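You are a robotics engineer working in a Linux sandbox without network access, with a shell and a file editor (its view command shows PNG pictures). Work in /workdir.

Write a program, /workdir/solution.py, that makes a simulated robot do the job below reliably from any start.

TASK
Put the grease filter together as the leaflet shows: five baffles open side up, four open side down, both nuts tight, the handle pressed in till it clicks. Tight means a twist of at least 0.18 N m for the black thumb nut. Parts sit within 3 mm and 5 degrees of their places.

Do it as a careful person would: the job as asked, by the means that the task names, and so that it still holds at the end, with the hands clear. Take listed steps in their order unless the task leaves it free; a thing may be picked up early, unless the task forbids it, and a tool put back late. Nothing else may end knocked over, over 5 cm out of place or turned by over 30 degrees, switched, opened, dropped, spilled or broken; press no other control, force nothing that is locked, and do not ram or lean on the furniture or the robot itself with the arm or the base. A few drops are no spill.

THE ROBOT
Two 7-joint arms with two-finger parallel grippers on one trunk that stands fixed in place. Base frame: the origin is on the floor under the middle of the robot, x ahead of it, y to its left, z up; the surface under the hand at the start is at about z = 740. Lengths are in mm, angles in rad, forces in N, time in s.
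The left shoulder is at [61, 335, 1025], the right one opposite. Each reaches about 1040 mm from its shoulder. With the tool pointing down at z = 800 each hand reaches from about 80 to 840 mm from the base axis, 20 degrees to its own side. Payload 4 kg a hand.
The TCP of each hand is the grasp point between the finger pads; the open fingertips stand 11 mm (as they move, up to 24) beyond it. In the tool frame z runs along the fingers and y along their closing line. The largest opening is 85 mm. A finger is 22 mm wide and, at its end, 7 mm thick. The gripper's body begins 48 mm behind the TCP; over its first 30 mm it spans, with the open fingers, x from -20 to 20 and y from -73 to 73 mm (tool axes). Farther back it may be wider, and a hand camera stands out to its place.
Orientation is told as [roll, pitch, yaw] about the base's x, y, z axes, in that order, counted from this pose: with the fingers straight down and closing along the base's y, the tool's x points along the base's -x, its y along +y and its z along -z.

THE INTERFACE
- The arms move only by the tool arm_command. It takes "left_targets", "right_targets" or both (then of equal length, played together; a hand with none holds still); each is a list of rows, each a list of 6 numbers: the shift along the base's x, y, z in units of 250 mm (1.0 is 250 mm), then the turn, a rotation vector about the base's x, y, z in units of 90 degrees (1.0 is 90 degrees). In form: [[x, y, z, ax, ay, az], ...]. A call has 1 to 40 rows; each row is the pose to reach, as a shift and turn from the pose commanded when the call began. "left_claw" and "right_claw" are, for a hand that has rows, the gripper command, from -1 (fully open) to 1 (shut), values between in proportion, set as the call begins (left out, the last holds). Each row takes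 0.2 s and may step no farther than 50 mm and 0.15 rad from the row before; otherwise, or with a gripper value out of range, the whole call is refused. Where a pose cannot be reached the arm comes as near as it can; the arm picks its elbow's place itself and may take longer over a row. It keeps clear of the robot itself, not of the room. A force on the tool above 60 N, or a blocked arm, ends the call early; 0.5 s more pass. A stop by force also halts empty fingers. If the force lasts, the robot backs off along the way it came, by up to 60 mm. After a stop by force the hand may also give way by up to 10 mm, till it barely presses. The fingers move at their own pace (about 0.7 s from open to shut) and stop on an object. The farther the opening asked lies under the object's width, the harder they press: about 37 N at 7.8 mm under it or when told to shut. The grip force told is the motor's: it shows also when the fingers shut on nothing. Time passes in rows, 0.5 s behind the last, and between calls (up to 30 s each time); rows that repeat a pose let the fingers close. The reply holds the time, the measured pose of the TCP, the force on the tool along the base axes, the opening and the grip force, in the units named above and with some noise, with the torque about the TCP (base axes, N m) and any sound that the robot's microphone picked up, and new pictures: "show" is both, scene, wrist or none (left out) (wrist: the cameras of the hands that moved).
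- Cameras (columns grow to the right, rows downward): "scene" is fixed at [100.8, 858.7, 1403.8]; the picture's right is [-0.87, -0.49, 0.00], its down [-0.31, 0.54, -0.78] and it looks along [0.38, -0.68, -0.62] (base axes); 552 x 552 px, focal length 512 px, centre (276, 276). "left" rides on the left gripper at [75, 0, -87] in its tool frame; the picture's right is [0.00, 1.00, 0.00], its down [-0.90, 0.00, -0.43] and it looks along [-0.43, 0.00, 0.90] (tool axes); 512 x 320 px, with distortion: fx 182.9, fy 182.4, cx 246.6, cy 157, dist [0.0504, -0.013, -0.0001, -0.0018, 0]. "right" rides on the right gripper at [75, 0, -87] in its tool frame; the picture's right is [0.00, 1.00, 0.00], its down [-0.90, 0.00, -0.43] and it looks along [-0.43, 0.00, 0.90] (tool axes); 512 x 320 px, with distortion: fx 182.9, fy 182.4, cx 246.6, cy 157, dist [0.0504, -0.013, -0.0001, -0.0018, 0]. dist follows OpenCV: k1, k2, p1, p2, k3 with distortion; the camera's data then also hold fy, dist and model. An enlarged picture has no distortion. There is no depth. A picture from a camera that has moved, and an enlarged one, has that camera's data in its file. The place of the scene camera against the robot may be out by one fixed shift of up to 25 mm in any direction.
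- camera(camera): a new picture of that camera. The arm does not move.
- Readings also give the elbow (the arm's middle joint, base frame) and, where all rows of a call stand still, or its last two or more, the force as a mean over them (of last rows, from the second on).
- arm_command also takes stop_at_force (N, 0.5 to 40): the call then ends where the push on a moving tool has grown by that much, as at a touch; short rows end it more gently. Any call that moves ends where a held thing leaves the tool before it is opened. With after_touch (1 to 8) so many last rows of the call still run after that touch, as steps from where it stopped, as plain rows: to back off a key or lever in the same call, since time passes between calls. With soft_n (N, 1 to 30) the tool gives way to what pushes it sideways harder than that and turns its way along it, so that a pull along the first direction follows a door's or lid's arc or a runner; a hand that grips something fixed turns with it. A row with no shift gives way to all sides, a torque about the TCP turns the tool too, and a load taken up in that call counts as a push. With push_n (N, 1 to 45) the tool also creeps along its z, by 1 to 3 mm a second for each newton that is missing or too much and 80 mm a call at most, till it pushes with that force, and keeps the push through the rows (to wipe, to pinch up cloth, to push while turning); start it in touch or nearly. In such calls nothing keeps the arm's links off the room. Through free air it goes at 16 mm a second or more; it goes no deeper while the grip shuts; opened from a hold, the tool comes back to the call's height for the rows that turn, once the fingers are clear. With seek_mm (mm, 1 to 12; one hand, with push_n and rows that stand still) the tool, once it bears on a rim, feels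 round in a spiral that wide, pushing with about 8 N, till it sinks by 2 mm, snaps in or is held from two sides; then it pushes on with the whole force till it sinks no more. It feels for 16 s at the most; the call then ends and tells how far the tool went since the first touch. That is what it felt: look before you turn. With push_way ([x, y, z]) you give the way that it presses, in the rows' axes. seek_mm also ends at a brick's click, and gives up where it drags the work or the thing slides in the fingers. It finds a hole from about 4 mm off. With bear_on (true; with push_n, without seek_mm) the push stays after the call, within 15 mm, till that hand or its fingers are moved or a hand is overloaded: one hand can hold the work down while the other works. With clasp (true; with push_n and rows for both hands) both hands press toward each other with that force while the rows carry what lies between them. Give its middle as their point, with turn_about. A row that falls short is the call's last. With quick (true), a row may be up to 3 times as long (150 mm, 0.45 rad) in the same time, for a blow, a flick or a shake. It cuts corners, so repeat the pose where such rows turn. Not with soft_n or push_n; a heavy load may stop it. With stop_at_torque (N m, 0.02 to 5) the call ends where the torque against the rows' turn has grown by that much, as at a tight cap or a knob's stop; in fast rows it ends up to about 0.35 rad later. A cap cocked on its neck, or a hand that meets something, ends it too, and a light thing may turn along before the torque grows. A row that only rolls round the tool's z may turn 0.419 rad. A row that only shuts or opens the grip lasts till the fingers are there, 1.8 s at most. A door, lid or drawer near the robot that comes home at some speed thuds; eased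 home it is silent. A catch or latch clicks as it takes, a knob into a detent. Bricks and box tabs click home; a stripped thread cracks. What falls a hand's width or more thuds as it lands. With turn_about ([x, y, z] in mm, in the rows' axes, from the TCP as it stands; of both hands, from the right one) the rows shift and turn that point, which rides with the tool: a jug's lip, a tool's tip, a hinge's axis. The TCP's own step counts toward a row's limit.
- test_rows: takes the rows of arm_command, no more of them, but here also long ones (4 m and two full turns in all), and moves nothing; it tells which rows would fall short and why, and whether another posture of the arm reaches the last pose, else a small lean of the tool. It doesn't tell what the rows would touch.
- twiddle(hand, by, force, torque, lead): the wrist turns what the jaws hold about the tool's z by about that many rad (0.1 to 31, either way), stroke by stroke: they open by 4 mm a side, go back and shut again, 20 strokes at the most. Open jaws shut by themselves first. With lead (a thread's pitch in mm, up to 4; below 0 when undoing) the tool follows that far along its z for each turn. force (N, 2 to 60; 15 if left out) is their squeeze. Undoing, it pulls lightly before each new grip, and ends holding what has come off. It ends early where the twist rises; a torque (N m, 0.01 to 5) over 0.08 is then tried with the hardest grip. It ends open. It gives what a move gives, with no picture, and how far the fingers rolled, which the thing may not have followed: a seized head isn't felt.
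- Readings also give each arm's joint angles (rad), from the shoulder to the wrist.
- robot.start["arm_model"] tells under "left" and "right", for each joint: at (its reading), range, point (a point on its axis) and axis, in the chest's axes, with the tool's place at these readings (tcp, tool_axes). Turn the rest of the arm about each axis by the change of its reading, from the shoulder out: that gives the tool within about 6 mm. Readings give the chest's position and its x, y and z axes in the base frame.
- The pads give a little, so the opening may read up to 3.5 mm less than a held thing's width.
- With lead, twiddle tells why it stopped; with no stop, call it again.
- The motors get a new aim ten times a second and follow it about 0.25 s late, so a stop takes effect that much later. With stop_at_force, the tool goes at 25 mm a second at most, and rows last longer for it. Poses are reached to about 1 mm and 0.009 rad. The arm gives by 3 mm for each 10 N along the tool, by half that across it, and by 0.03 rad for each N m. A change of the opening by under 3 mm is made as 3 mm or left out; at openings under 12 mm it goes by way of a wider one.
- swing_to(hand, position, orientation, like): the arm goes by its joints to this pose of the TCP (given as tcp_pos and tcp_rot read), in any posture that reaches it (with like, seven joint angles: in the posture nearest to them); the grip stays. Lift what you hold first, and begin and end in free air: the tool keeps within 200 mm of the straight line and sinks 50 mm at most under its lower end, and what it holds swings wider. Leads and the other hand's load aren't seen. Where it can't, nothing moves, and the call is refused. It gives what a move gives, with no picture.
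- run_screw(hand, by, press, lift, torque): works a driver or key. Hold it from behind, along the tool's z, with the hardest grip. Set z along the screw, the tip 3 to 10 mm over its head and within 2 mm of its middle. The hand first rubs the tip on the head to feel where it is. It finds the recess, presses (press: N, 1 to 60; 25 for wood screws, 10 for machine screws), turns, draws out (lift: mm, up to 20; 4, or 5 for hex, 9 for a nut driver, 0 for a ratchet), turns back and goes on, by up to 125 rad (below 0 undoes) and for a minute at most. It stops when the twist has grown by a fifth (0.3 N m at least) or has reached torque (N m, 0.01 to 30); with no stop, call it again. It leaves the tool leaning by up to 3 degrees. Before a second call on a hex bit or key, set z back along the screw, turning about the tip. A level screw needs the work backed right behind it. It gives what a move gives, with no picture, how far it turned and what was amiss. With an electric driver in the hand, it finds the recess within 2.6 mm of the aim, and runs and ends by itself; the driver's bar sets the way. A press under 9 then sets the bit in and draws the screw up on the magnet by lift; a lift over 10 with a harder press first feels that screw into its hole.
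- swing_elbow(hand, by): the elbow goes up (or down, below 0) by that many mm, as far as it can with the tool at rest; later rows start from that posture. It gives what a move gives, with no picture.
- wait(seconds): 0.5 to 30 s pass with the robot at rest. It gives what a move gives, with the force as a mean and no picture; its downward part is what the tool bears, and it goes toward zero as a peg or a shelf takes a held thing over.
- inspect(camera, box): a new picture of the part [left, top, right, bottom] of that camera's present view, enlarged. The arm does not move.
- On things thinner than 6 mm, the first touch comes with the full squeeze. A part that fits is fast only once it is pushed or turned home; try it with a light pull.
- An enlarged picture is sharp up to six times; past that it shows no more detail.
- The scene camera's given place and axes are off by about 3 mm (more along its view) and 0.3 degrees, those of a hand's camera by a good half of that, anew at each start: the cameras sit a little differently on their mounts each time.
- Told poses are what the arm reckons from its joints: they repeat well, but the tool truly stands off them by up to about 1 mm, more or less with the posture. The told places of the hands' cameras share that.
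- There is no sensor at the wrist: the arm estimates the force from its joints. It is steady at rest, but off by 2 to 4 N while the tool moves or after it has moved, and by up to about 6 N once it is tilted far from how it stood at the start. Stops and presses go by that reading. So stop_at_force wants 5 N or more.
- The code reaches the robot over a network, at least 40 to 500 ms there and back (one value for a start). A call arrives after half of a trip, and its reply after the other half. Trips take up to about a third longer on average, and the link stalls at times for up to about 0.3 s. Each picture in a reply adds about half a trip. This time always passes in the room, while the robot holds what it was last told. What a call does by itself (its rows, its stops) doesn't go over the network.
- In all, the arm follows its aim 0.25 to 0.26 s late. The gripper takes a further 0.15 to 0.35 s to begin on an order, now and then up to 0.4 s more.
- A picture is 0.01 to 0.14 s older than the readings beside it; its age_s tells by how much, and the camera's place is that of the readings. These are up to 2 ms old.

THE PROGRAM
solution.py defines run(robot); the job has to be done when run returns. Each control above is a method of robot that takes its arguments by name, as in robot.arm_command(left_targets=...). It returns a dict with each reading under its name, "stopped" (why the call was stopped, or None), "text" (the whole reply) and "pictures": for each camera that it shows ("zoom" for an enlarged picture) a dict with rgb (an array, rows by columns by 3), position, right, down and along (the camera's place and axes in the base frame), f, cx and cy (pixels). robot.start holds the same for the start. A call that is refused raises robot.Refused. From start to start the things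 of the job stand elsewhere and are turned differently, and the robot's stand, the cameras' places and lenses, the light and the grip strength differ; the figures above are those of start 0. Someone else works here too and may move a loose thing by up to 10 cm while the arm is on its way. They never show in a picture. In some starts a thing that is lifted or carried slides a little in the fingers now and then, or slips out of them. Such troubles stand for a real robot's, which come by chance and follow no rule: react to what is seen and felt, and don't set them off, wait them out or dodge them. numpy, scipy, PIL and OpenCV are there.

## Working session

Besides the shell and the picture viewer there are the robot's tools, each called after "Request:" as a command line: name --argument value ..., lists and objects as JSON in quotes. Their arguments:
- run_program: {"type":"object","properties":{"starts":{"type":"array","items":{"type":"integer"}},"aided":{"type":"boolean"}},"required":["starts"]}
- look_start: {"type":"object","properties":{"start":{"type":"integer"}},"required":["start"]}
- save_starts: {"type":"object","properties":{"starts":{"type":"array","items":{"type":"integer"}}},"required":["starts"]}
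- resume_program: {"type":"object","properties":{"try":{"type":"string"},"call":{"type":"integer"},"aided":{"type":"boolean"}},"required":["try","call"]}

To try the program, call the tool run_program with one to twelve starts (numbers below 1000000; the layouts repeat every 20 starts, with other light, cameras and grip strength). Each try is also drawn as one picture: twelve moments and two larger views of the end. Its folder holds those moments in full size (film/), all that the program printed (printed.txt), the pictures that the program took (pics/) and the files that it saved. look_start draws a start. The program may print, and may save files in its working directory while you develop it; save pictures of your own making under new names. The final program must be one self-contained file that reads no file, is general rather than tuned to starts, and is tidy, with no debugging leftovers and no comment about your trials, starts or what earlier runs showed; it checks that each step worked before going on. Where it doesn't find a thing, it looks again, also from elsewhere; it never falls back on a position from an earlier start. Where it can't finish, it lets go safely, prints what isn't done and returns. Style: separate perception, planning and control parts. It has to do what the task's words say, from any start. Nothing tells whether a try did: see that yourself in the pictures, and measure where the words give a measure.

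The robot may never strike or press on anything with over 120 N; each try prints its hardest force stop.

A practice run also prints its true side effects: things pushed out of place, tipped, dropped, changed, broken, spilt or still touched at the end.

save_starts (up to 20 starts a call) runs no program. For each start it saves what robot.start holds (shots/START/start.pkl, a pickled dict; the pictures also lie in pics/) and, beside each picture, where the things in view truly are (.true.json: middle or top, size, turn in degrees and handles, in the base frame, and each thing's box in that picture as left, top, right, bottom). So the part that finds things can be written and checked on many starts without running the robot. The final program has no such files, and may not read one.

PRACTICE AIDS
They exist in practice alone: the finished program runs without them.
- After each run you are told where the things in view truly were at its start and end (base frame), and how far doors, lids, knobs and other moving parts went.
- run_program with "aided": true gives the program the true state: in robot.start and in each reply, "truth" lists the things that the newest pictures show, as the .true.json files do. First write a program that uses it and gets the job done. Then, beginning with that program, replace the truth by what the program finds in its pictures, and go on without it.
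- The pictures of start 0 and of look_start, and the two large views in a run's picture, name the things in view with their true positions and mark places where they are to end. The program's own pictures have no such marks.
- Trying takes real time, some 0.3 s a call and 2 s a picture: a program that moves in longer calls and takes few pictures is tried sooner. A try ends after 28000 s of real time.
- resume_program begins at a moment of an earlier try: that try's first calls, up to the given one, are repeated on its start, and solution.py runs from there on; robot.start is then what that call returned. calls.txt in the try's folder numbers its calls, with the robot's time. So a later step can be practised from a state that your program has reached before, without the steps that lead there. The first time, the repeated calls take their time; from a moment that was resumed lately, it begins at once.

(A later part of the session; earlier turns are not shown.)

```bash
cd /workdir && cat src/p2_percep.py
```

```text
# ======================================================================================
# Perception
# ======================================================================================

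PROFILE_STEP = 0.5                      # px between samples across an edge
SAMPLE_STEPS = np.vstack([np.zeros(6), np.random.default_rng(0).uniform(-1, 1, (1500, 6))])


def sample(image, pixels, outside=0.0):
    """The image's values at (..., 2) pixel places."""
    flat = (pixels.reshape(len(pixels), -1, 2) - 0.5).astype(np.float32)
    values = cv2.remap(image, flat[..., 0], flat[..., 1], cv2.INTER_LINEAR, borderValue=outside)
    return values.reshape(pixels.shape[:-1] + image.shape[2:])


def camera_pose(picture):
    pose = shift(*picture["position"])
    axes = np.column_stack([picture["right"], picture["down"], picture["along"]])
    pose[:3, :3] = Rotation.from_matrix(axes).as_matrix()
    return pose


class View:
    """An enlarged picture of a hand camera, with the tool's pose and the camera's mount."""

    def __init__(self, picture, tool, mount, opening=None):
        self.picture, self.rgb = picture, np.asarray(picture["rgb"], np.float32)
        self.grey = self.rgb.mean(2)
        self.f, self.centre = picture["f"], np.array([picture["cx"], picture["cy"]])
        self.tool, self.mount = tool, mount
        self.blockers = [] if opening is None else [Thing(gripper_shape(opening), tool)]
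        smooth = cv2.GaussianBlur(self.grey, (0, 0), 1.0)
        self.slope = np.dstack(np.gradient(smooth)[::-1])
        self.faint = max(0.9, 2.5 * np.percentile(np.linalg.norm(self.slope, axis=2), 35))

    @property
    def eye(self):
        return (self.tool @ self.mount)[:3, 3]

    def project(self, points):
        local = apply(inverse(self.tool @ self.mount), points)
        return self.f * local[..., :2] / np.maximum(local[..., 2:], 1.0) + self.centre

    def frames(self, pixels, margin=3):
        size = self.grey.shape[::-1]
        return ((pixels > margin) & (pixels < np.subtract(size, margin))).all(-1)


class Trace:
    """The edge strength (0 to 1) across each visible edge point of a thing, in one view.

    A black edge in front of something black does not count as visible.
    """

    def __init__(self, view, thing, blockers, slack):
        shape, pose = thing.shape, thing.pose
        points = apply(pose, shape.points)
        seen = np.flatnonzero(view.frames(view.project(points)))
        for blocker in (*view.blockers, thing, *blockers):
            merges = blocker.shape.tone == shape.tone == "black"
            seen = seen[~blocker.hides(view.eye + (points[seen] - view.eye) * (5 if merges else 1), view.eye)]
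        self.count = len(seen)
        if not self.count:
            return
        self.local, self.groups = shape.points[seen], shape.groups[seen]
        self.pixels = view.project(points[seen])
        along = unit(view.project(apply(pose, self.local + 0.1 * shape.tangents[seen])) - self.pixels)
        self.normals = along[:, ::-1] * [-1, 1]
        self.jacobian = np.column_stack([
            self.across(view.project(apply(pose @ twist(step), self.local))) / 1e-3
            for step in 1e-3 * np.eye(6)])
        scale = view.f / np.linalg.norm(points[seen] - view.eye, axis=1).mean()
        self.tolerance = np.hypot(0.9, shape.rounding * scale)
        self.span = float(np.percentile(np.abs(self.jacobian) @ slack, 90))
        half = int((min(self.span, 70) + 6 * self.tolerance) / PROFILE_STEP)
        self.offsets = np.arange(-half, half + 1) * PROFILE_STEP
        grid = (self.pixels[:, None, None] + self.normals[:, None, None] * self.offsets[:, None, None]
                + along[:, None, None] * np.linspace(-2, 2, 5)[:, None])
        grid = np.clip(grid, 0.5, np.subtract(view.grey.shape[::-1], 0.5))
        profile = sample(view.grey, grid).mean(2)
        sigma = 0.9 / PROFILE_STEP
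        step = gaussian_filter1d(profile, sigma, order=1)
        step -= gaussian_filter1d(step, 3 * sigma)
        ridge = 0.8 * sigma * gaussian_filter1d(profile, sigma, order=2, truncate=6)
        self.energy = np.hypot(step, ridge) / PROFILE_STEP / view.faint
        self.strength = self.energy / (self.energy + 1.5)

    def across(self, pixels):
        return ((pixels - self.pixels) * self.normals).sum(1)

    def scores(self, steps):
        """The summed edge strength under the model after each of these small steps."""
        smooth = gaussian_filter1d(self.strength, max(0.3, 0.08 * self.span) / PROFILE_STEP)
        index = np.rint(steps @ self.jacobian.T / PROFILE_STEP).astype(int) + len(self.offsets) // 2
        return smooth[np.arange(self.count), np.clip(index, 0, len(self.offsets) - 1)].sum(1)

    def nearest_edges(self, within):
        """Each point's distance to the edge next to it (px), within so many tolerances, and its strength."""
        energy, rows = self.energy, np.arange(self.count)
        peaks = np.zeros(energy.shape, bool)
        peaks[:, 1:-1] = (energy[:, 1:-1] >= energy[:, :-2]) & (energy[:, 1:-1] > energy[:, 2:])
        liking = peaks * self.strength * np.exp(-0.5 * (self.offsets / (within * self.tolerance)) ** 2)
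        best = np.clip(liking.argmax(1), 1, len(self.offsets) - 2)
        before, at, after = (energy[rows, best + k] for k in (-1, 0, 1))
        fine = np.clip(0.5 * (after - before) / np.maximum(2 * at - before - after, 1e-6), -1, 1)
        return self.offsets[best] + fine * PROFILE_STEP, self.strength[rows, best] * peaks[rows, best]


def traces_of(thing, views, blockers, slack):
    traces = [Trace(view, thing, blockers, slack) for view in views]
    return [trace for trace in traces if trace.count >= 8]


def edge_support(thing, views, blockers=()):
    """How well a thing's edges lie on edges of the pictures; each side and end that shows must."""
    sums, counts = np.zeros(4), np.zeros(4)
    for trace in traces_of(thing, views, blockers, np.zeros(6)):
        distance, strength = trace.nearest_edges(1.1)
        hits = np.clip(2 * strength, 0, 1) ** 2 * np.exp(-0.5 * (distance / trace.tolerance) ** 2)
        sums += np.bincount(trace.groups, hits, 4)
        counts += np.bincount(trace.groups, minlength=4)
    shown = counts >= 8
    return float(np.prod(sums[shown] / counts[shown]) ** (1 / shown.sum())) if counts.sum() >= 32 else 0.0


def fit(thing, views, slack, blockers=()):
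    """The thing at the pose, within its slack (in its own axes), that suits the views best."""
    slack, start = np.asarray(slack, float), thing.pose
    thing, moved = Thing(thing.shape, start.copy(), 0.0), np.zeros(6)
    for spread in (1.0, 0.4, 0.15):
        traces = traces_of(thing, views, blockers, slack * spread)
        if not traces:
            return thing
        steps = SAMPLE_STEPS * spread * (slack > 0)
        scores = sum(trace.scores(steps * slack) for trace in traces)
        moved += steps[np.argmax(scores * (1 - 0.02 * ((moved + steps) ** 2).sum(1)))]
        thing.pose = start @ twist(moved * slack)
    for within in (1.7, 1.3, 1.1, 1.1):
        normal, right = 5 * np.eye(6), -2 * moved
        for trace in traces_of(thing, views, blockers, np.zeros(6)):
            distance, strength = trace.nearest_edges(within)
            weight = strength ** 2 / (1 + (distance / (0.6 * within * trace.tolerance)) ** 2) ** 2
            jacobian = trace.jacobian * slack
            normal += jacobian.T @ (jacobian * weight[:, None])
            right += jacobian.T @ (distance * weight)
        moved += np.linalg.solve(normal, right)
        thing.pose = start @ twist(moved * slack)
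    thing.support = edge_support(thing, views, blockers)
    return thing


def true_mount(views):
    """Where the camera sits on the tool, from its views of the open fingers over changing ground."""
    brightest = np.max([cv2.GaussianBlur(view.rgb, (0, 0), 0.8) for view in views], axis=0)
    silhouette = np.minimum(brightest, 0.75 * np.percentile(brightest, 75))
    view = View({**views[0].picture, "rgb": silhouette}, np.eye(4), views[0].mount)
    view.faint = 3.0
    fits = [fit(Thing(pads_shape(), shift(z=z)), [view], [5, 5, 4, 0, 0, 0]) for z in (-6, 0, 6)]
    pads = fit(max(fits, key=lambda thing: thing.support), [view], [1, 1, 1, 0, 0, 0])
    return inverse(pads.pose) @ view.mount if pads.support > 0.55 else view.mount


def on_table(reach, angle):
    """The slack of a thing that lies flat."""
    return np.array([reach, reach, 0, 0, 0, angle])


class TableMap:
    """The views laid flat on level planes over a stretch of the table."""

    CELL = 2.0

    def __init__(self, views, low, high):
        self.views, self.low = views, np.asarray(low, float)
        axes = [np.arange(a, b, self.CELL) for a, b in zip(low, high)]
        self.grid = np.dstack(np.meshgrid(*axes))
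        self.layers = {}

    def laid_flat(self, height):
        """For each view: the pixel over each cell at that height, and its weight."""
        points = np.dstack([self.grid, np.full(self.grid.shape[:2], TABLE_Z + height)])
        for view in self.views:
            pixels = view.project(points)
            steepness = -unit(points - view.eye)[..., 2]
            yield view, pixels, (view.frames(pixels) * steepness ** 4).astype(np.float32)

    def edge_layers(self, height):
        """Edge strength at that height, as cosine and sine of twice the edge's normal angle."""
        if height not in self.layers:
            total, weights = 0, 0.05
            for view, pixels, weight in self.laid_flat(height):
                slope = sample(view.slope, pixels) / view.faint
                gx, gy = ((slope * np.gradient(pixels, axis=axis)).sum(2) for axis in (1, 0))
                size = np.linalg.norm(slope, axis=2)
                double = (gx + 1j * gy) ** 2 / (gx ** 2 + gy ** 2 + 1e-9)
                total, weights = total + weight * double * size / (size + 2), weights + weight
            self.layers[height] = [(part / weights).astype(np.float32) for part in (total.real, total.imag)]
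        return self.layers[height]

    def tone_layer(self, tone, height):
        """How black, tan or blue each cell looks at that height."""
        if (tone, height) not in self.layers:
            total, weights = 0, 0.02
            for view, pixels, weight in self.laid_flat(height):
                total, weights = total + weight * sample(toned(view, tone), pixels), weights + weight
            self.layers[tone, height] = (total / weights).astype(np.float32)
        return self.layers[tone, height]

    def scores(self, shape, yaw):
        """How well the shape, seen from above and turned by yaw, matches at each cell."""
        half = int((np.abs(shape.bounds[:, :2]).max() * 1.35 + 10) / self.CELL)
        size = (2 * half + 1,) * 2
        if shape.tone:
            cells = np.dstack(np.meshgrid(*[np.arange(-half, half + 1) * self.CELL] * 2))
            points = apply(turn(z=-yaw), np.dstack([cells, np.zeros(size)]))[..., None, :2]
            inside = ((points > shape.boxes[:, 0, :2]) & (points < shape.boxes[:, 1, :2])).all(3).any(2)
            near, wide = (cv2.dilate(inside.astype(np.uint8), np.ones((k, k))) > 0 for k in (3, 9))
            rim = wide & ~near
            kernel = (inside / inside.sum() - rim / rim.sum()).astype(np.float32)
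            layer = self.tone_layer(shape.tone, round(shape.flat_top()[2] - 3))
            return cv2.filter2D(layer, -1, kernel, borderType=cv2.BORDER_CONSTANT)
        points, tangents = (apply(turn(z=yaw), p) for p in shape.top_edges())
        double = -(tangents[:, 0] + 1j * tangents[:, 1]) ** 2
        heights, total = np.rint(points[:, 2] / 3).astype(int) * 3, 0
        cells = np.rint(points[:, :2] / self.CELL).astype(int) + half
        for height in np.unique(heights):
            here = heights == height
            for layer, part in zip(self.edge_layers(height), (double.real, double.imag)):
                kernel = np.zeros(size, np.float32)
                np.add.at(kernel, (cells[here, 1], cells[here, 0]), part[here] / len(points))
                total = total + cv2.filter2D(layer, -1, kernel, borderType=cv2.BORDER_CONSTANT)
        return total

    def candidates(self, shape, count):
        """The places where the shape matches best, as things that are still to be fitted."""
        stride = 3.0 / np.abs(shape.bounds[:, :2]).max()
        yaws = np.arange(0, max(shape.period, stride / 2), stride)
        best = np.full(self.grid.shape[:2], -np.inf, np.float32)
        best_yaw = np.zeros(best.shape)
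        for yaw in yaws:
            scores = self.scores(shape, yaw)
            best_yaw[scores > best] = yaw
            best = np.maximum(best, scores)
        rows, columns = np.nonzero((best == maximum_filter(best, 9)) & (best > 0.05))
        order = np.argsort(-best[rows, columns])[:count]
        return [Thing(shape, flat_pose(*self.grid[r, c], best_yaw[r, c]), float(best[r, c]))
                for r, c in zip(rows[order], columns[order])]

    def front_edge(self, before):
        """The x of the table's front edge, the longest straight edge before that x."""
        xs = self.grid[0, :, 0]
        lengths = self.edge_layers(0)[0].mean(0) * (xs < before)
        return xs[lengths.argmax()]

    def patches(self, tone, height):
        """Blocks of that height over the large patches of a tone."""
        mask = (self.tone_layer(tone, 0) > 0.5).astype(np.uint8)
        mask = cv2.morphologyEx(mask, cv2.MORPH_OPEN, np.ones((9, 9)))
        mask = cv2.morphologyEx(mask, cv2.MORPH_CLOSE, np.ones((19, 19)))
        for contour in cv2.findContours(mask, cv2.RETR_EXTERNAL, cv2.CHAIN_APPROX_SIMPLE)[0]:
            x, y, width, depth = np.array(cv2.boundingRect(contour)) * self.CELL
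            solid = box(-width / 2, width / 2, -depth / 2, depth / 2, 0, height)
            yield Thing(Shape("obstacle", [], [solid]), flat_pose(*self.low + (x + width / 2, y + depth / 2), 0))


def toned(view, tone):
    """How black, tan or blue (0 to 1) each pixel is, against the colour of the table."""
    bright = view.grey > np.percentile(view.grey, 55)
    relative = view.rgb / np.median(view.rgb[bright], axis=0)
    if tone == "black":
        return np.clip((0.6 - relative.max(2)) / 0.16, 0, 1).astype(np.float32)
    red, green, blue = np.moveaxis(relative, 2, 0)
    if tone == "blue":
        return np.clip(((blue - red) / (blue + 0.1) - 0.25) / 0.15, 0, 1).astype(np.float32)
    yellow = (np.minimum(red, 1.1 * green) - blue) / (red + 0.1)
    return (np.clip((yellow - 0.1) / 0.1, 0, 1) * (red > 0.5)).astype(np.float32)


def find_frame(table, last, parts):
    """The frame, first where it was seen last with those parts in it, and then anywhere on the map."""
    slack = on_table(6, 0.04)
    frame = last and fit(last, table.views, slack, parts)
    if not frame or frame.support < 0.5:
        frame = max((fit(thing, table.views, slack) for thing in table.candidates(FRAME, 3)),
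                    key=lambda thing: thing.support, default=None)
    if not frame or frame.support < 0.35:
        raise Trouble("the frame is not to be seen")
    if last and abs(wrap(heading(frame.pose) - heading(last.pose))) > np.pi / 2:
        frame.pose = frame.pose @ turn(z=np.pi)
    return frame


def slack_of(shape, reach, flat=True):
    """The slack of a part whose points may be off by that much."""
    length, width = np.abs(shape.bounds[:, :2]).max(0)
    slack = on_table(reach, reach / length if shape.period else 0)
    return slack if flat else slack + [0, 0, reach, min(reach / width, 0.35), reach / length, 0]


def credible(thing, caution=0.0):
    """Whether a fit is good enough to go by; black parts always find some edges."""
    return thing.support > (0.62 + caution if thing.shape.tone else 0.46)


def merit(thing):
    return thing.support - 0.05 * (thing.shape not in USUAL)


def fit_lying(thing, views, reach, blockers):
    """A loose part near that pose, in whichever attitude that looks alike from above."""
    alike = [shape for shape in ATTITUDES[thing.shape.kind] if shape.kind is not BAR and shape is not thing.shape
             and np.allclose(shape.bounds[:, :2], thing.shape.bounds[:, :2])]
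    fits = [fit(Thing(shape, thing.pose), views, slack_of(shape, reach, thing.on_table), blockers)
            for shape in (thing.shape, *alike)]
    return max(fits, key=lambda seen: merit(seen) + 0.03 * (seen.shape is thing.shape))


def table_candidates(table, bench, shapes, others):
    """The likeliest places for those shapes on the table, clear of the others."""
    things = [thing for shape in shapes for thing in table.candidates(shape, 120)]
    for thing in sorted(things, key=lambda thing: -thing.support):
        if bench.admits(thing) and not any(thing.overlaps(other, -3) for other in others):
            yield thing


def find_loose(table, bench, wanted):
    """The parts that lie on the table in their usual attitudes; `wanted` gives the number of each kind."""
    fitted = []
    for kind, count in wanted.items():
        shapes, taken = [shape for shape in ATTITUDES[kind] if count and shape in USUAL], [bench.frame]
        for candidate in islice(table_candidates(table, bench, shapes, taken), 8 if kind.tone else 50):
            fitted.append(fit_lying(candidate, table.views, 5, [bench.frame]))
            if kind.tone:
                fitted[-1].support = 0.47 * (fitted[-1].support + candidate.support)
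            if fitted[-1].support > (0.75 if kind.tone else 0.6):
                taken.append(fitted[-1])
            if len(taken) > count:
                break
    found = []
    for thing in sorted(fitted, key=lambda thing: -thing.support):
        if (credible(thing) and not any(thing.overlaps(other, -3) for other in found)
                and sum(other.shape.kind is thing.shape.kind for other in found) < wanted[thing.shape.kind]):
            found.append(thing)
    return found + [Thing(BLOCK, thing.pose) for thing in found if thing.shape is HANDLE_IN_BLOCK]


def find_toppled(table, bench, kind):
    """Fits of a part that may lie on the table in an unusual attitude."""
    shapes = [shape for shape in ATTITUDES[kind] if shape not in USUAL]
    candidates = table_candidates(table, bench, shapes, [bench.frame, *bench.loose, *bench.obstacles])
    return [fit(thing, table.views, slack_of(thing.shape, 5), [bench.frame]) for thing in islice(candidates, 10)]


class Landing:
    """The ground where a part has fallen: the height of what lies there, and the edges of its tone above it."""

    LAYER = 3

    def __init__(self, views, middle, things, tone):
        self.table = TableMap(views, middle - 300, middle + 300)
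        self.edges = np.array([self.table.edge_layers(height) for height in range(0, 78, self.LAYER)])
        if tone:
            for k, layers in enumerate(self.edges):
                layers *= maximum_filter(self.table.tone_layer(tone, k * self.LAYER), 3)
        self.heights = np.zeros(self.edges.shape[2:], np.float32)
        tops = [apply(thing.pose, [(a[0], a[1], b[2]), (b[0], a[1], b[2]), b, (a[0], b[1], b[2])])
                for thing in things for a, b in thing.shape.boxes]
        for top in sorted(tops, key=lambda top: top[:, 2].mean()):
            cv2.fillConvexPoly(self.heights, np.column_stack(self.cells(top)[::-1]), top[:, 2].mean() - TABLE_Z)

    def cells(self, points):
        index = np.rint((points[..., :2] - self.table.low) / self.table.CELL).astype(np.int32)
        return np.moveaxis(np.clip(index, 0, min(self.heights.shape) - 1), -1, 0)[::-1]

    def rest(self, shape, places):
        """For each (x, y, yaw), the pose in which the shape lies lowest."""
        under = shape.underside()
        length, width = np.abs(under[:, :2]).max(0)
        slopes = np.array(list(product(np.linspace(-1, 1, 13) * min(0.6, 30 / length), np.linspace(-0.6, 0.6, 7))))
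        planes = (slopes @ under[:, :2].T + under[:, 2] - 0.1 * np.abs(slopes).sum(1)[:, None]).astype(np.float32)
        poses = np.tile(np.eye(4), (len(places), 1, 1))
        poses[:, :3, :3] = Rotation.from_rotvec(places[:, 2:] * [0, 0, 1]).as_matrix()
        poses[:, :2, 3] = places[:, :2]
        ground = self.heights[tuple(self.cells(under @ poses[:, :3, :3].swapaxes(1, 2) + poses[:, None, :3, 3]))]
        lifts = np.column_stack([(ground - plane).max(1) for plane in planes])
        pitch, roll = np.arctan(slopes[lifts.argmin(1)]).T
        poses[:, :3, :3] = Rotation.from_euler("ZYX", np.column_stack([places[:, 2], -pitch, roll])).as_matrix()
        poses[:, 2, 3] = TABLE_Z + lifts.min(1)
        return poses

    def scores(self, shape, poses):
        """How well the shape's edges match in each of the poses."""
        points, tangents = (vectors @ poses[:, :3, :3].swapaxes(1, 2) for vectors in shape.top_edges())
        points += poses[:, None, :3, 3]
        layers = np.clip(np.rint((points[..., 2] - TABLE_Z) / self.LAYER).astype(int), 0, len(self.edges) - 1)
        rows, columns = self.cells(points)
        double = -(tangents[..., 0] + 1j * tangents[..., 1]) ** 2
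        return (self.edges[layers, 0, rows, columns] * double.real + self.edges[layers, 1, rows, columns] * double.imag).mean(1)

    def candidates(self, shape, start, count):
        """The resting poses round the pose it fell from that match best, as things that are still to be fitted."""
        random = np.random.default_rng(0)
        places = (*start[:2, 3], heading(start)) + random.standard_t(3, (24000, 3)) * (35, 35, 0.3)
        places[::2, 2] += np.pi
        places[::3, 2] = random.uniform(0, 2 * np.pi, len(places[::3]))
        length = np.abs(shape.bounds[:, 0]).max()
        for spread in (5, 2.5, 1.2, 0):
            poses = self.rest(shape, places)
            best = np.argsort(-self.scores(shape, poses))
            _, first = np.unique(np.rint(places[best, :2] / 10), axis=0, return_index=True)
            best = best[np.sort(first)[:100]]
            steps = random.normal(size=(len(best), 60, 3)) * (0.03 * length + 1, 1, 1 / length) * spread
            steps[:, 0] = 0
            steps[..., :2] = steps[..., :2] @ poses[best, :2, :2].swapaxes(1, 2)
            places = (places[best, None] + steps).reshape(-1, 3)
        return [Thing(shape, pose) for pose in poses[best[:count]]]


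def find_fallen(views, bench, step, start):
    """Fits of a part that was let go at that pose: in one of the step's seats, or however it has come to rest."""
    things = [bench.frame, *bench.parts, *bench.loose]
    landing = Landing(views, start[:2, 3], things, step.part.tone)
    candidates = [thing for shape in ATTITUDES[step.part.kind] for thing in landing.candidates(shape, start, 8)]
    candidates += [Thing(step.part, raised(bench.frame.pose @ seat, height))
                   for seat in step.seats for height in {0, step.free}]
    return [fit(thing, views, slack_of(thing.shape, 4, thing.on_table), things) for thing in candidates]


def true_face(bar, last):
    """The bar, whose faces look alike, the way up that follows from how it last left the hand.

    If it fell from there, each quarter turn that it rolled took it aside by its mean thickness.
    """
    before = last.pose @ last.shape.laid
    aside = np.cross([0, 0, 1], bar.at - last.at) @ before[:3, 0] if last.at[2] - bar.at[2] > 10 else 0
    roll = np.pi / 2 * aside / np.ptp(BAR.bounds[:, 1:], axis=0).mean()
    top = (before @ turn(x=roll))[:3, 2]
    other = replace(bar, shape=BAR_OVER) if bar.shape is BAR else replace(bar, pose=bar.pose @ turn(z=np.pi))
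    return max(bar, other, key=lambda thing: (thing.pose @ thing.shape.laid)[:3, 2] @ top)


def find_obstacles(table, loose):
    """The tall blue carton and the rack on its tan board, which stand beside the parts."""
    blocks = [thing for thing in loose if thing.shape is BLOCK]
    return [*table.patches("blue", 180),
            *(patch for patch in table.patches("tan", 62) if not any(patch.overlaps(block) for block in blocks))]


def fit_in_hand(part, view, blockers=()):
    """A held part where it should sit between the fingers, or where it has slid to."""
    firm = fit(part, [view], [1.5, 0.8, 1.2, 0.008, 0.012, 0.008], blockers)
    slid = fit(part, [view], [1.5 if part.shape.tone else 12, 0, 10, 0, 0.2, 0], blockers)
    slid = fit(slid, [view], [1, 0.8, 1, 0.008, 0.012, 0.008], blockers)
    return slid if slid.support > firm.support + 0.08 else firm


def held_amiss(part, view):
    """Whether a part is missing from the fingers, or is held far from where it was meant to be."""
    support = fit_in_hand(part, view).support
    offsets = np.arange(20, 0.85 * part.shape.bounds[1, 0], 20)
    others = [fit(Thing(part.shape, part.pose @ shift(x)), [view], [11, 0.8, 1.2, 0.008, 0.012, 0.008])
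              for x in (*offsets, *-offsets)]
    return support < 0.35 or any(other.support > support + 0.08 and gap(other.pose, part.pose)[0] > 12 for other in others)
```

```bash
cd /workdir && cat src/p3_plan.py
```

```text
# ======================================================================================
# Planning
# ======================================================================================

UPPER_ARM, FOREARM, WRIST_TO_TCP = 420.8, 314.4, 309.5
NEAREST, FARTHEST = 270.0, 716.0        # the wrist's distance from the shoulder
MOST_BEND = 1.92                        # of the wrist
SPIN_MARGIN = 0.3                       # kept from the ends of the last joint


def shoulder(side):
    return np.array([61.0, side * 335.0, 1025.0])


def to_wrist(side, tool):
    return apply(tool, [0, 0, -WRIST_TO_TCP]) - shoulder(side)


def forearm(side, tool):
    """The forearm's direction with the elbow on top."""
    span = to_wrist(side, tool)
    length = np.linalg.norm(span)
    way = span / length
    cosine = np.clip((FOREARM ** 2 + length ** 2 - UPPER_ARM ** 2) / (2 * FOREARM * length), -1, 1)
    return cosine * way - np.sqrt(1 - cosine ** 2) * unit(np.array([0, 0, 1.0]) - way[2] * way)


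def spin(side, tool):
    """The turn of the last joint, from 0 to 2 pi."""
    x, y = np.cross(forearm(side, tool), tool[:3, 2]) @ tool[:3, :2]
    return side * np.arctan2(-x, y) % (2 * np.pi)


def within_reach(side, tool):
    return (NEAREST < np.linalg.norm(to_wrist(side, tool)) < FARTHEST
            and forearm(side, tool) @ tool[:3, 2] > np.cos(MOST_BEND)
            and abs(spin(side, tool) - np.pi) < np.pi - SPIN_MARGIN)


def wound_yaw(side, tool):
    """The tool's yaw, counted so that going from one to another keeps off the last joint's ends."""
    span = to_wrist(side, tool)
    near = np.arctan2(span[1], span[0]) + side * spin(side, tool)
    return near + wrap(np.arctan2(-tool[0, 1], tool[1, 1]) - near)


def glide(side, start, end):
    """Poses on the straight line from start to end, turning the way the wrist allows."""
    first, last = wound_yaw(side, start), wound_yaw(side, end)
    unturned = [pose.copy() for pose in (start, end)]
    for pose, yaw in zip(unturned, (first, last)):
        pose[:3, :3] = turn(z=-yaw)[:3, :3] @ pose[:3, :3]
    distance, lean = gap(*unturned)
    count = int(max(1, np.ceil(distance / 44), np.ceil(np.hypot(last - first, lean) / 0.135)))
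    poses = [blend(*unturned, (k + 1) / count) for k in range(count)]
    for k, pose in enumerate(poses):
        pose[:3, :3] = turn(z=first + (last - first) * (k + 1) / count)[:3, :3] @ pose[:3, :3]
    return poses


def placed_at(pose, x=None, y=None, z=None):
    """The pose with some of its coordinates replaced."""
    pose = pose.copy()
    pose[:3, 3] = [old if new is None else new for old, new in zip(pose[:3, 3], (x, y, z))]
    return pose


def righting(side, pose):
    """Poses from that one on; a level tool backs off, and comes to point down on its own side."""
    if pose[2, 2] < -0.6:
        return [pose]
    backed, yaw = pose @ shift(z=-80), np.arctan2(pose[1, 2], pose[0, 2])
    stops = [pose, backed, tool_pose(*backed[:3, 3], yaw, -np.arccos(-pose[2, 2])), tool_pose(400, side * 400, 1000, yaw)]
    return [pose] + [each for a, b in zip(stops, stops[1:]) for each in between(a, b, 44, 0.135)]


def route(side, start, end, height, middle):
    """Poses from start to end, no lower than that; the tool turns only in the open before `middle`."""
    def way_out(pose):
        lifted = placed_at(pose, z=max(height, pose[2, 3]))
        pulled = placed_at(lifted, x=min(pose[0, 3], middle[0]))
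        return [pose, lifted, pulled, placed_at(pulled, y=np.clip(pose[1, 3], middle[1] - 280, middle[1] + 280))]

    before, after = righting(side, start), righting(side, end)[::-1]
    start, end = before[-1], after[0]
    distance, angle = gap(start, end)
    if distance < 130 and angle < 0.4 and abs(wound_yaw(side, start) - wound_yaw(side, end)) < 0.4:
        stops = way_out(start)[:2] + way_out(end)[1::-1]
    else:
        stops = way_out(start) + way_out(end)[::-1]
    legs = [glide(side, a, b) for a, b in zip(stops, stops[1:]) if max(gap(a, b)) > 1e-6]
    return before[1:] + [pose for leg in legs for pose in leg] + after[1:]


@dataclass(eq=False)
class Grasp:
    """The tool's pose in a part's axes, and the openings before, during and after the hold."""
    tool: np.ndarray
    approach: float
    width: float
    release: float
    cost: float = 0.0


def grasp_at(x, y, tip_height, yaw, tilt, approach, width, release, cost=0.0):
    tool = tool_pose(x, y, tip_height + 11 * abs(np.sin(tilt)), yaw, tilt) @ shift(z=-tip_reach(width))
    return Grasp(tool, approach, width, release, cost)


def long_grasps(holds, offsets, tilts):
    """Grasps of a long part either way round, off its middle toward the camera and leaning."""
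    return [grasp_at(-offset * np.cos(yaw), y, tip, yaw, tilt, *openings, cost + 0.15 * offset + 20 * tilt)
            for (y, tip, openings, cost), yaw, offset, tilt in product(holds, (0, np.pi), offsets, tilts)]


def handle_grasps(sole):
    return long_grasps([(0, sole + 19.5, (30, 14, 30), 0)], (0,), (0, 0.25))


BAR_GRASPS = long_grasps([(0, 2.5, (34, 22, 32), 0), (0, 7.3, (32, 22, 32), 25)], (0, 20), (0, 0.25, 0.5, 0.65))
GRASPS = {
    BAFFLE_UP: long_grasps([(0, 3.5, (46, 36, 43), 0), (16.8, 4, (14, 2.4, 12), 1), (-16.8, 4, (14, 2.4, 12), 1)],
                           (0, 25, 45), (0, 0.25, 0.5)),
    BAFFLE_DOWN: long_grasps([(0, 6, (46, 36, 43), 0), (0, 9, (42, 36, 43), 4)], (0, 25, 45), (0, 0.25, 0.5)),
    BAFFLE_SIDE: long_grasps([(0, 20, (30, 18, 30), 0)], (45,), (0,)),
    BAR: BAR_GRASPS,
    BAR_OVER: BAR_GRASPS,
    BAR_SIDE: long_grasps([(0, 8, (24, 12, 24), 0)], (45,), (0,)),
    NUT: [grasp_at(0, 0, 3, yaw, 0, 40, 27.5, 38) for yaw in np.arange(16) * np.pi / 8],
    NUT_OVER: [grasp_at(0, 0, 2.5, yaw, 0, 40, 27.5, 38) for yaw in np.arange(8) * np.pi / 4],
    HANDLE: handle_grasps(0),
    HANDLE_IN_BLOCK: handle_grasps(BLOCK_HEIGHT),
    HANDLE_ON_PEGS: handle_grasps(PEG_LENGTH),
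    HANDLE_OVER: long_grasps([(0, 14, (28, 14, 28), 0)], (PEG_X,), (0,)),
    HANDLE_SIDE: [grasp_at(x, 5.5, 2.5, yaw, 0, 28, 16, 28, cost)
                  for x in (PEG_X, -PEG_X) for yaw, cost in ((-np.pi / 2, 0), (np.pi / 2, 15))],
}
LOOK_HEIGHT = 75.0                      # the tool above a grasp while it looks at the part
TRAVEL_Z = TABLE_Z + 135
CARRY_HEIGHT = 78.0                     # a carried part's underside above the table
STROKE = 1.8                            # the turn of a nut in one stroke


@dataclass(eq=False)
class Step:
    """A step of the leaflet: the part and its open seats in the frame's axes.

    The part is lined up `hover` over its seat, and goes down without force to `free` over it.
    """
    name: str
    part: Shape
    seats: list
    hover: float
    free: float = 0.0

    def laid(self, thing):
        """The pose of the step's part in the axes of that thing."""
        return thing.shape.laid @ inverse(self.part.laid)

    def fits_as_it_lies(self, thing):
        return self.laid(thing)[2, 2] > 0.5


def baffle_seats(ribs, height):
    return [shift(rib * RIB_PITCH, 0, height) @ turn(z=np.pi / 2) for rib in ribs]


def leaflet():
    upper, bar_top = 12.3, 42.4
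    return [Step("outer baffles, open side up", BAFFLE_UP, baffle_seats((-4, 4), LEDGE_TOP), 42),
            Step("inner baffles, open side up", BAFFLE_UP, baffle_seats((-2, 2, 0), LEDGE_TOP), 42),
            Step("baffles, open side down", BAFFLE_DOWN, baffle_seats((-3, -1, 1, 3), upper), 33),
            Step("clamp bar", BAR, [shift(z=bar_top - BAR_HEIGHT)], 31),
            Step("thumb nuts", NUT, [shift(s * STUD_X, 0, bar_top) for s in (1, -1)], 19, 6.3),
            Step("handle", HANDLE, [shift(z=bar_top)], 15, 8.5)]


def way_in(step, seat, side):
    """The part's poses from over its seat to where it can go straight down.

    A baffle dips one end in, brings it up to the wall, and then lets the other end follow.
    """
    if step.part not in (BAFFLE_UP, BAFFLE_DOWN):
        return [raised(seat, step.hover - 3)]
    way = 1 if (shoulder(side) - seat[:3, 3]) @ seat[:3, 0] > 0 else -1
    end, rim = shift(way * BAFFLE_END), TABLE_Z + WALL_TOP - seat[2, 3]
    return [seat @ shift(way * along, 0, rim + height) @ end @ turn(y=way * dip) @ inverse(end)
            for along, height, dip in ((-2.2, 4, 0.07), (-2.2, -5, 0.07), (0.7, -5, 0.07), (0.7, -5, 0), (0.1, -8, 0))]


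@dataclass
class Bench:
    """What is known of the table."""
    frame: Thing = None
    middle: np.ndarray = None                       # where the frame first stood; there is room before it
    front: float = 0.0                              # the x of the table's front edge
    seated: list = field(default_factory=list)      # the shapes in the frame, with their seats
    loose: list = field(default_factory=list)
    obstacles: list = field(default_factory=list)
    refuted: list = field(default_factory=list)     # sightings that a closer look did not bear out
    vacated: list = field(default_factory=list)     # poses on the table that parts were taken from
    released: list = field(default_factory=list)    # the parts as they stood when they left the hands
    tried: list = field(default_factory=list)       # the sides and grasps tried for the present seat

    @property
    def parts(self):
        return [Thing(shape, self.frame.pose @ seat) for shape, seat in self.seated]

    def admits(self, thing):
        """Whether a sighting is on the table, within reach, and not one that has been refuted."""
        return (self.front < thing.at[0] < self.middle[0] + 280
                and min(np.hypot(*(thing.at - shoulder(side))[:2]) for side in (1, -1)) < 780
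                and not any(old.shape.kind is thing.shape.kind and gap(old.pose, thing.pose)[0] < 6
                            for old in self.refuted))

    def knows(self, thing):
        """Whether a part of that kind is known to be at that place, or under it."""
        return any(other.shape.kind is thing.shape.kind and np.hypot(*(other.at - thing.at)[:2]) < 9
                   for other in self.parts + self.loose)

    def around(self, thing):
        """Everything else that fingers at this thing might meet."""
        return [other for other in (self.frame, *self.parts, *self.loose, *self.obstacles)
                if other is not thing and np.linalg.norm((other.at - thing.at)[:2]) < 420]


def clearance(tool, opening, things):
    points = apply(tool, gripper_points(opening))
    return min((thing.distance(points) for thing in things), default=np.inf)


def station_cost(side, tool, lift, opening, things):
    """What speaks against working at this pose and above it; infinite where it can't be done."""
    if not (within_reach(side, tool) and within_reach(side, raised(tool, lift))):
        return np.inf
    room = min(clearance(tool, opening, things), 4 * (apply(tool, gripper_points(opening))[:, 2].min() - TABLE_Z))
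    if room < 1.0:
        return np.inf
    return 3 * max(0, 7 - room) + 0.15 * max(0, np.linalg.norm(to_wrist(side, raised(tool, lift))) - 680)


def passable(side, poses, opening, bench):
    return all(within_reach(side, pose) and clearance(pose, opening, bench.obstacles) > 1 for pose in poses)


def side_glance(bench, side, tool):
    """A pose beside the tool's, from which the camera sees a part's flank; None if there is no room."""
    poses = [tool @ shift(y=y) for y in (50, -50)]
    poses = [pose for pose in poses if passable(side, [pose], 60, bench)]
    return min(poses, key=lambda pose: np.linalg.norm(pose[:2, 3] - bench.middle), default=None)


def pick_options(bench, thing, sides=(1, -1)):
    """The (cost, side, grasp) of each way to take a thing."""
    around = bench.around(thing)
    options = [(grasp.cost + 5 * bench.tried.count((side, grasp))
                + station_cost(side, thing.pose @ grasp.tool, LOOK_HEIGHT, grasp.approach, around), side, grasp)
               for side in sides for grasp in GRASPS[thing.shape]]
    return [option for option in options if option[0] < np.inf]


def stroke_start(side, place):
    """The tool's yaw from which a stroke at that place keeps the camera on the robot's side."""
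    span = place - shoulder(side)
    return np.arctan2(span[1], span[0]) + (0.45 + STROKE if side > 0 else -0.45)


def place_options(bench, step, seat, side, hold, release):
    """The (cost, turned seat) of each way round that a part, held like this, can go to its seat."""
    if step.part is NUT:
        tool = bench.frame.pose @ seat @ hold
        turns = [stroke_start(side, tool[:3, 3]) - np.arctan2(-tool[0, 1], tool[1, 1])]
    else:
        turns = [0, np.pi]
    lift = carry_lift(step, seat)
    seats = [seat @ turn(z=angle) for angle in turns]
    options = [(station_cost(side, bench.frame.pose @ turned @ hold, lift, release, [bench.frame]), turned)
               for turned in seats]
    return [option for option in options if option[0] < np.inf]


def carry_lift(step, seat):
    """How high over its seat a part arrives."""
    return CARRY_HEIGHT - step.part.bounds[0, 2] - seat[2, 3]


@dataclass
class Plan:
    """Which hand takes which thing how, and which hand sets it on which seat, turned which way.

    `hold` is the first tool's pose in the axes of the step's part. With a `meeting`, that tool holds
    the part out in that pose, and the other hand takes it over with the `second` grasp.
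    """
    cost: float
    thing: Thing
    side: int
    grasp: Grasp
    hold: np.ndarray
    seat: np.ndarray
    turned: np.ndarray = None
    meeting: np.ndarray = None
    second: Grasp = None
    in_seat: bool = False

    def station(self, bench):
        """Where the first tool looks at the thing from."""
        tool = bench.frame.pose @ self.turned @ self.hold if self.in_seat else self.thing.pose @ self.grasp.tool
        return raised(tool, LOOK_HEIGHT)


def direct_plan(bench, step, seat, picks):
    """The best way for one hand to bring one of the things to the seat."""
    plans, places = [], {}
    for plan in picks:
        side, grasp = plan.side, plan.grasp
        if (side, grasp) not in places:
            places[side, grasp] = place_options(bench, step, seat, side, plan.hold, grasp.release)
        for more, turned in places[side, grasp]:
            start, end = plan.thing.pose @ grasp.tool, bench.frame.pose @ turned @ plan.hold
            more += 1.5 * abs(wound_yaw(side, start) - wound_yaw(side, end)) + 0.005 * gap(start, end)[0]
            plans.append((replace(plan, cost=plan.cost + more, turned=turned), start, end))
    for plan, start, end in sorted(plans, key=lambda entry: entry[0].cost)[:25]:
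        end = raised(end, carry_lift(step, seat))
        if passable(plan.side, route(plan.side, start, end, end[2, 3], bench.middle), plan.grasp.approach, bench):
            return plan
    return None


def meetings(bench, side, part):
    """The (cost, pose) of the ways in which a tool may hold a part out level toward the other hand."""
    x, z = min(430, bench.middle[0] - 30), TABLE_Z + 110 + max(BAFFLE_END, part.bounds[1, 0])
    return [(10 * abs(swing) + 2 * abs(roll),
             tool_pose(x, 0, z, swing - side * np.pi / 2, -np.pi / 2) @ turn(z=roll) @ shift(z=-20))
            for swing in (0, 0.5, -0.5) for roll in (0, np.pi / 2, -np.pi / 2, 0.99 * np.pi, -0.99 * np.pi)]


def hand_room(plan, second):
    """How far apart the hands stay while the second one takes the part from the first."""
    return min(cdist(apply(plan.hold, gripper_points(first)), apply(second.tool, gripper_points(other))).min()
               for first, other in ((plan.grasp.width, second.approach), (plan.grasp.release, second.width)))


def handover_plan(bench, step, seat, picks):
    """The best way for one hand to hold one of the things out, and for the other to seat it."""
    plans = []
    places = {(side, second): place_options(bench, step, seat, -side, second.tool, second.release)
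              for side in (1, -1) for second in GRASPS[step.part]}
    for plan in sorted(picks, key=lambda plan: plan.cost)[:40]:
        for second in GRASPS[step.part]:
            room = hand_room(plan, second) if places[plan.side, second] else 0
            if room < 3:
                continue
            place_cost, turned = min(places[plan.side, second], key=lambda option: option[0])
            for cost, meeting in meetings(bench, plan.side, step.part):
                facing = (meeting @ inverse(plan.hold) @ second.tool)[:3, 2]
                if facing[2] < -0.8 or (facing[2] < 0.1 and facing[1] * plan.side > 0.8):
                    cost += plan.cost + second.cost + place_cost + 0.5 * max(0, 10 - room)
                    plans.append(replace(plan, cost=cost, turned=turned, meeting=meeting, second=second))
    for plan in sorted(plans, key=lambda plan: plan.cost)[:200]:
        side, taking = plan.side, plan.meeting @ inverse(plan.hold) @ plan.second.tool
        giving = route(side, plan.thing.pose @ plan.grasp.tool, plan.meeting, TRAVEL_Z, bench.middle)
        if (apply(taking, gripper_points(60))[:, 2].min() > TABLE_Z + 80
                and passable(-side, righting(-side, taking) + righting(-side, taking @ shift(z=-55)), 60, bench)
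                and passable(side, giving, plan.grasp.width, bench)):
            return plan
    return None


def seat_plan(bench, step, thing, sides):
    """The best way to grip a thing that lies in an open seat already; None if it does not."""
    plans = []
    for seat in step.seats:
        offset = inverse(bench.frame.pose @ seat) @ thing.pose @ step.laid(thing)
        aslant = abs(wrap(heading(offset), np.pi)) if step.part.period else 0
        if (np.hypot(*offset[:2, 3]) < 3.5 and abs(offset[2, 3] - step.free / 2) < step.free / 2 + 4.5
                and offset[2, 2] > (0.98 if step.free else 0.996) and aslant < 0.06):
            plans += [Plan(cost + grasp.cost, thing, side, grasp, grasp.tool, seat, turned, in_seat=True)
                      for side in sides for grasp in GRASPS[step.part]
                      for cost, turned in place_options(bench, step, seat, side, grasp.tool, grasp.release)]
    return min(plans, key=lambda plan: plan.cost, default=None)


def next_plan(bench, step, things, seats, sides):
    """The plan for the most awkward of the seats that can be served, so that it has first choice."""
    begun = seat_plan(bench, step, things[0], sides)
    if begun:
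        return begun
    options = [(thing, option) for thing in things for option in pick_options(bench, thing, sides)]
    planner = direct_plan if step.fits_as_it_lies(things[0]) else handover_plan
    plans = [planner(bench, step, seat, [Plan(cost, thing, side, grasp, inverse(step.laid(thing)) @ grasp.tool, seat)
                                         for thing, (cost, side, grasp) in options]) for seat in seats]
    return max(filter(None, plans), key=lambda plan: plan.cost, default=None)


def next_things(bench, step, wanted):
    """The things to choose from: first any that lies on others, last those that have to be turned over."""
    things = [thing for thing in bench.loose if thing.shape.kind is step.part.kind]
    aloft = [thing for thing in things if not thing.on_table]
    ready = [thing for thing in things if step.fits_as_it_lies(thing)]
    return aloft or ready or (things if len(things) == wanted else [])


def spare_place(bench, side, part, grasp):
    """The part as that hand could lay it down where another was taken from."""
    def cost(thing):
        around = bench.around(thing)
        return (station_cost(side, thing.pose @ grasp.tool, LOOK_HEIGHT, grasp.release, around)
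                + 100 * sum(thing.overlaps(other, 5) for other in around) + 0.01 * abs(thing.at[1] - side * 300))

    return min((Thing(part, raised(place @ turn(z=yaw), -part.bounds[0, 2]))
                for place in bench.vacated for yaw in np.arange(4) * np.pi / 2), key=cost)


def search_stops(bench, place):
    """The side and the tool's poses from which its camera looks down round a place."""
    options = {side: [tool_pose(min(place[0] + x, bench.middle[0] + 60), place[1] + side * (50 + y), 930, side * np.pi / 2)
                      for x, y in ((-70, 70), (-70, -70), (50, -70), (50, 70))] for side in (1, -1)}
    options = {side: [pose for pose in poses if passable(side, [pose], 85, bench)] for side, poses in options.items()}
    return max(options.items(), key=lambda option: (len(option[1]), option[0] * place[1]))


def drag_plan(bench, thing):
    """The (side, touch, shift) with which shut fingers on a hemmed-in thing best draw it clear."""
    around = bench.around(thing)
    without = replace(bench, loose=[other for other in bench.loose if other is not thing])
    touches = [grasp_at(*thing.shape.flat_top(), yaw, 0, 0, 0, 0).tool for yaw in np.arange(4) * np.pi / 2]
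    options = []
    for length, angle in product((25, 45, 65), np.arange(12) * np.pi / 6):
        way = shift(length * np.cos(angle), length * np.sin(angle))
        swept = [Thing(thing.shape, blend(thing.pose, way @ thing.pose, share)) for share in (0.3, 0.6, 1)]
        if any(moved.overlaps(other, -1) for moved in swept for other in around):
            continue
        pick = min((cost for cost, _, _ in pick_options(without, swept[-1])), default=np.inf)
        options += [(pick + 0.1 * length + sum(station_cost(side, pose @ touch, LOOK_HEIGHT, 0, around)
                                               for pose in (thing.pose, swept[-1].pose)), side, touch, way)
                    for side in (1, -1) for touch in touches]
    best = min(options, key=lambda option: option[0], default=None)
    return best[1:] if best and best[0] < np.inf else None


WALL_GRASPS = [grasp_at(s * STUD_X, t * 45, 23, yaw, 0, 26, 13.3, 26)
               for s in (1, -1) for t in (1, -1) for yaw in (np.pi / 2, -np.pi / 2)]


def slide_plan(bench, step, things):
    """The (side, grasp, shift) of the shortest free slide of the frame that brings a seat into reach."""
    sides = {side for thing in things for _, side, _ in pick_options(bench, thing)}
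    others = bench.loose + bench.obstacles
    shifts = sorted(product(range(0, -200, -10), range(-200, 201, 10)), key=lambda way: np.hypot(*way))
    for way in shifts[1:]:
        slid = shift(*way) @ bench.frame.pose
        if not any(np.linalg.norm(((slid @ seat)[:3, 3] - shoulder(side))[:2]) < 688
                   for seat in step.seats for side in sides):
            continue
        swept = [Thing(FRAME, blend(bench.frame.pose, slid, share)) for share in np.linspace(0.3, 1, 6)]
        if any(frame.overlaps(other, 14) for frame in swept for other in others):
            continue
        around = bench.loose + bench.obstacles + bench.parts
        options = [(sum(station_cost(side, pose @ grasp.tool, LOOK_HEIGHT, grasp.approach, around)
                        for pose in (bench.frame.pose, slid)) + 0.02 * np.linalg.norm(to_wrist(side, slid @ grasp.tool)),
                    side, grasp) for side in (1, -1) for grasp in WALL_GRASPS]
        cost, side, grasp = min(options, key=lambda option: option[0])
        if cost < np.inf:
            return side, grasp, shift(*way)
    return None
```

```bash
cd /workdir && cat src/p4_control.py
```

```text
# ======================================================================================
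# Control
# ======================================================================================

class Arm:
    """One arm with its gripper and its camera. It keeps track of the pose last commanded."""

    def __init__(self, robot, name):
        self.robot, self.name = robot, name
        self.side = 1 if name == "left" else -1
        self.lens = robot.start["pictures"][name]
        self.clicked = False
        self.read(robot.start)
        self.aim = self.pose
        self.told_mount = self.mount = inverse(self.pose) @ camera_pose(self.lens)

    def read(self, reply):
        roll, pitch, yaw = reply[self.name + "_tcp_rot"]
        self.pose = shift(*reply[self.name + "_tcp_pos"]) @ turn(z=yaw) @ turn(y=pitch) @ turn(x=roll) @ TOOL_DOWN
        self.opening = reply[self.name + "_grip_width"]
        self.clicked |= any(sound in str(reply.get("heard")) for sound in ("snap", "click"))
        self.reply = reply

    def call(self, control, **arguments):
        """Runs a control that leaves the arm commanded to where it then stands."""
        try:
            self.read(getattr(self.robot, control)(hand=self.name, **arguments))
        except self.robot.Refused as refusal:
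            raise Trouble(f"{control} was refused: {refusal}") from None
        self.aim = self.pose
        return self.reply

    def command(self, goals, opening=None, rest=0, **options):
        """Goes through the poses in straight lines and rests there. Tells why it stopped, if it did."""
        poses = [self.aim]
        for goal in goals:
            poses += between(poses[-1], goal, 46, 0.145)
        poses = poses[1:] + poses[-1:] * rest
        if opening is not None:
            options[self.name + "_claw"] = float(np.clip(1 - 2 * opening / 85, -1, 1))
        for first in range(0, len(poses), 40):
            part = poses[first:first + 40]
            rows = [[*map(float, (pose[:3, 3] - self.aim[:3, 3]) / 250),
                     *map(float, rotvec(pose @ inverse(self.aim)) / (np.pi / 2))] for pose in part]
            try:
                self.read(self.robot.arm_command(**{self.name + "_targets": rows}, **options))
            except self.robot.Refused as refusal:
                raise Trouble(f"a move was refused: {refusal}") from None
            short = any("out of reach" in key for key in self.reply)
            if short or self.reply["stopped"] or "push_n" in options:
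                self.aim = self.pose
                return self.reply["stopped"] or ("it fell short" if short else None)
            self.aim = blend(part[-1], self.pose, 0.3)
        return None

    def move(self, *goals, **options):
        """A move through free air."""
        stopped = self.command(goals, **options)
        if stopped:
            raise Trouble(f"the {self.name} arm stopped: {stopped}")

    def settle(self, goal):
        """A short, guarded, exact move: what the arm is still off by sideways is made up for."""
        self.move(goal, rest=1, stop_at_force=25)
        for _ in range(3):
            reached = placed_at(self.pose, z=goal[2, 3])
            distance, angle = gap(reached, goal)
            log("settle", inverse(goal) @ self.pose)
            if distance > 2.5 or (distance < 0.4 and angle < 0.006):
                return
            self.aim = blend(goal, reached, 0.7)
            self.move(goal, rest=1)

    def probe(self, goal, force):
        """Goes slowly toward the goal till it gets there or touches something."""
        stopped = self.command([goal], stop_at_force=force)
        if stopped and "as much as was asked" not in stopped:
            raise Trouble(f"the {self.name} arm stopped: {stopped}")

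    def height_over(self, pose):
        return self.pose[2, 3] - pose[2, 3]

    def grip(self, opening):
        self.move(opening=opening, rest=4)

    @property
    def empty(self):
        return self.opening < 1.2

    def holds(self, grasp):
        return not self.empty and abs(self.opening - grasp.width) < 3

    def look(self, box):
        picture = self.robot.inspect(camera=self.name, box=[int(edge) for edge in box])["pictures"]["zoom"]
        return View(picture, self.pose, self.mount, self.opening)

    def look_at(self, points):
        """An enlarged view that holds those points, as far as the camera sees them."""
        local = apply(inverse(self.pose @ self.mount), points)
        pixels = self.lens["f"] * local[:, :2] / np.maximum(local[:, 2:], 1.0) + (self.lens["cx"], self.lens["cy"])
        low, high = (np.clip(edge, 0, (512, 270)) for edge in (pixels.min(0) - 12, pixels.max(0) + 12))
        half = np.array([256, 160]) * np.clip(((high - low) / (512, 320)).max(), 0.4, 1)
        middle = np.clip((low + high) / 2, half, (512, 320) - half)
        return self.look(np.rint([*middle - half, *middle + half]))
```

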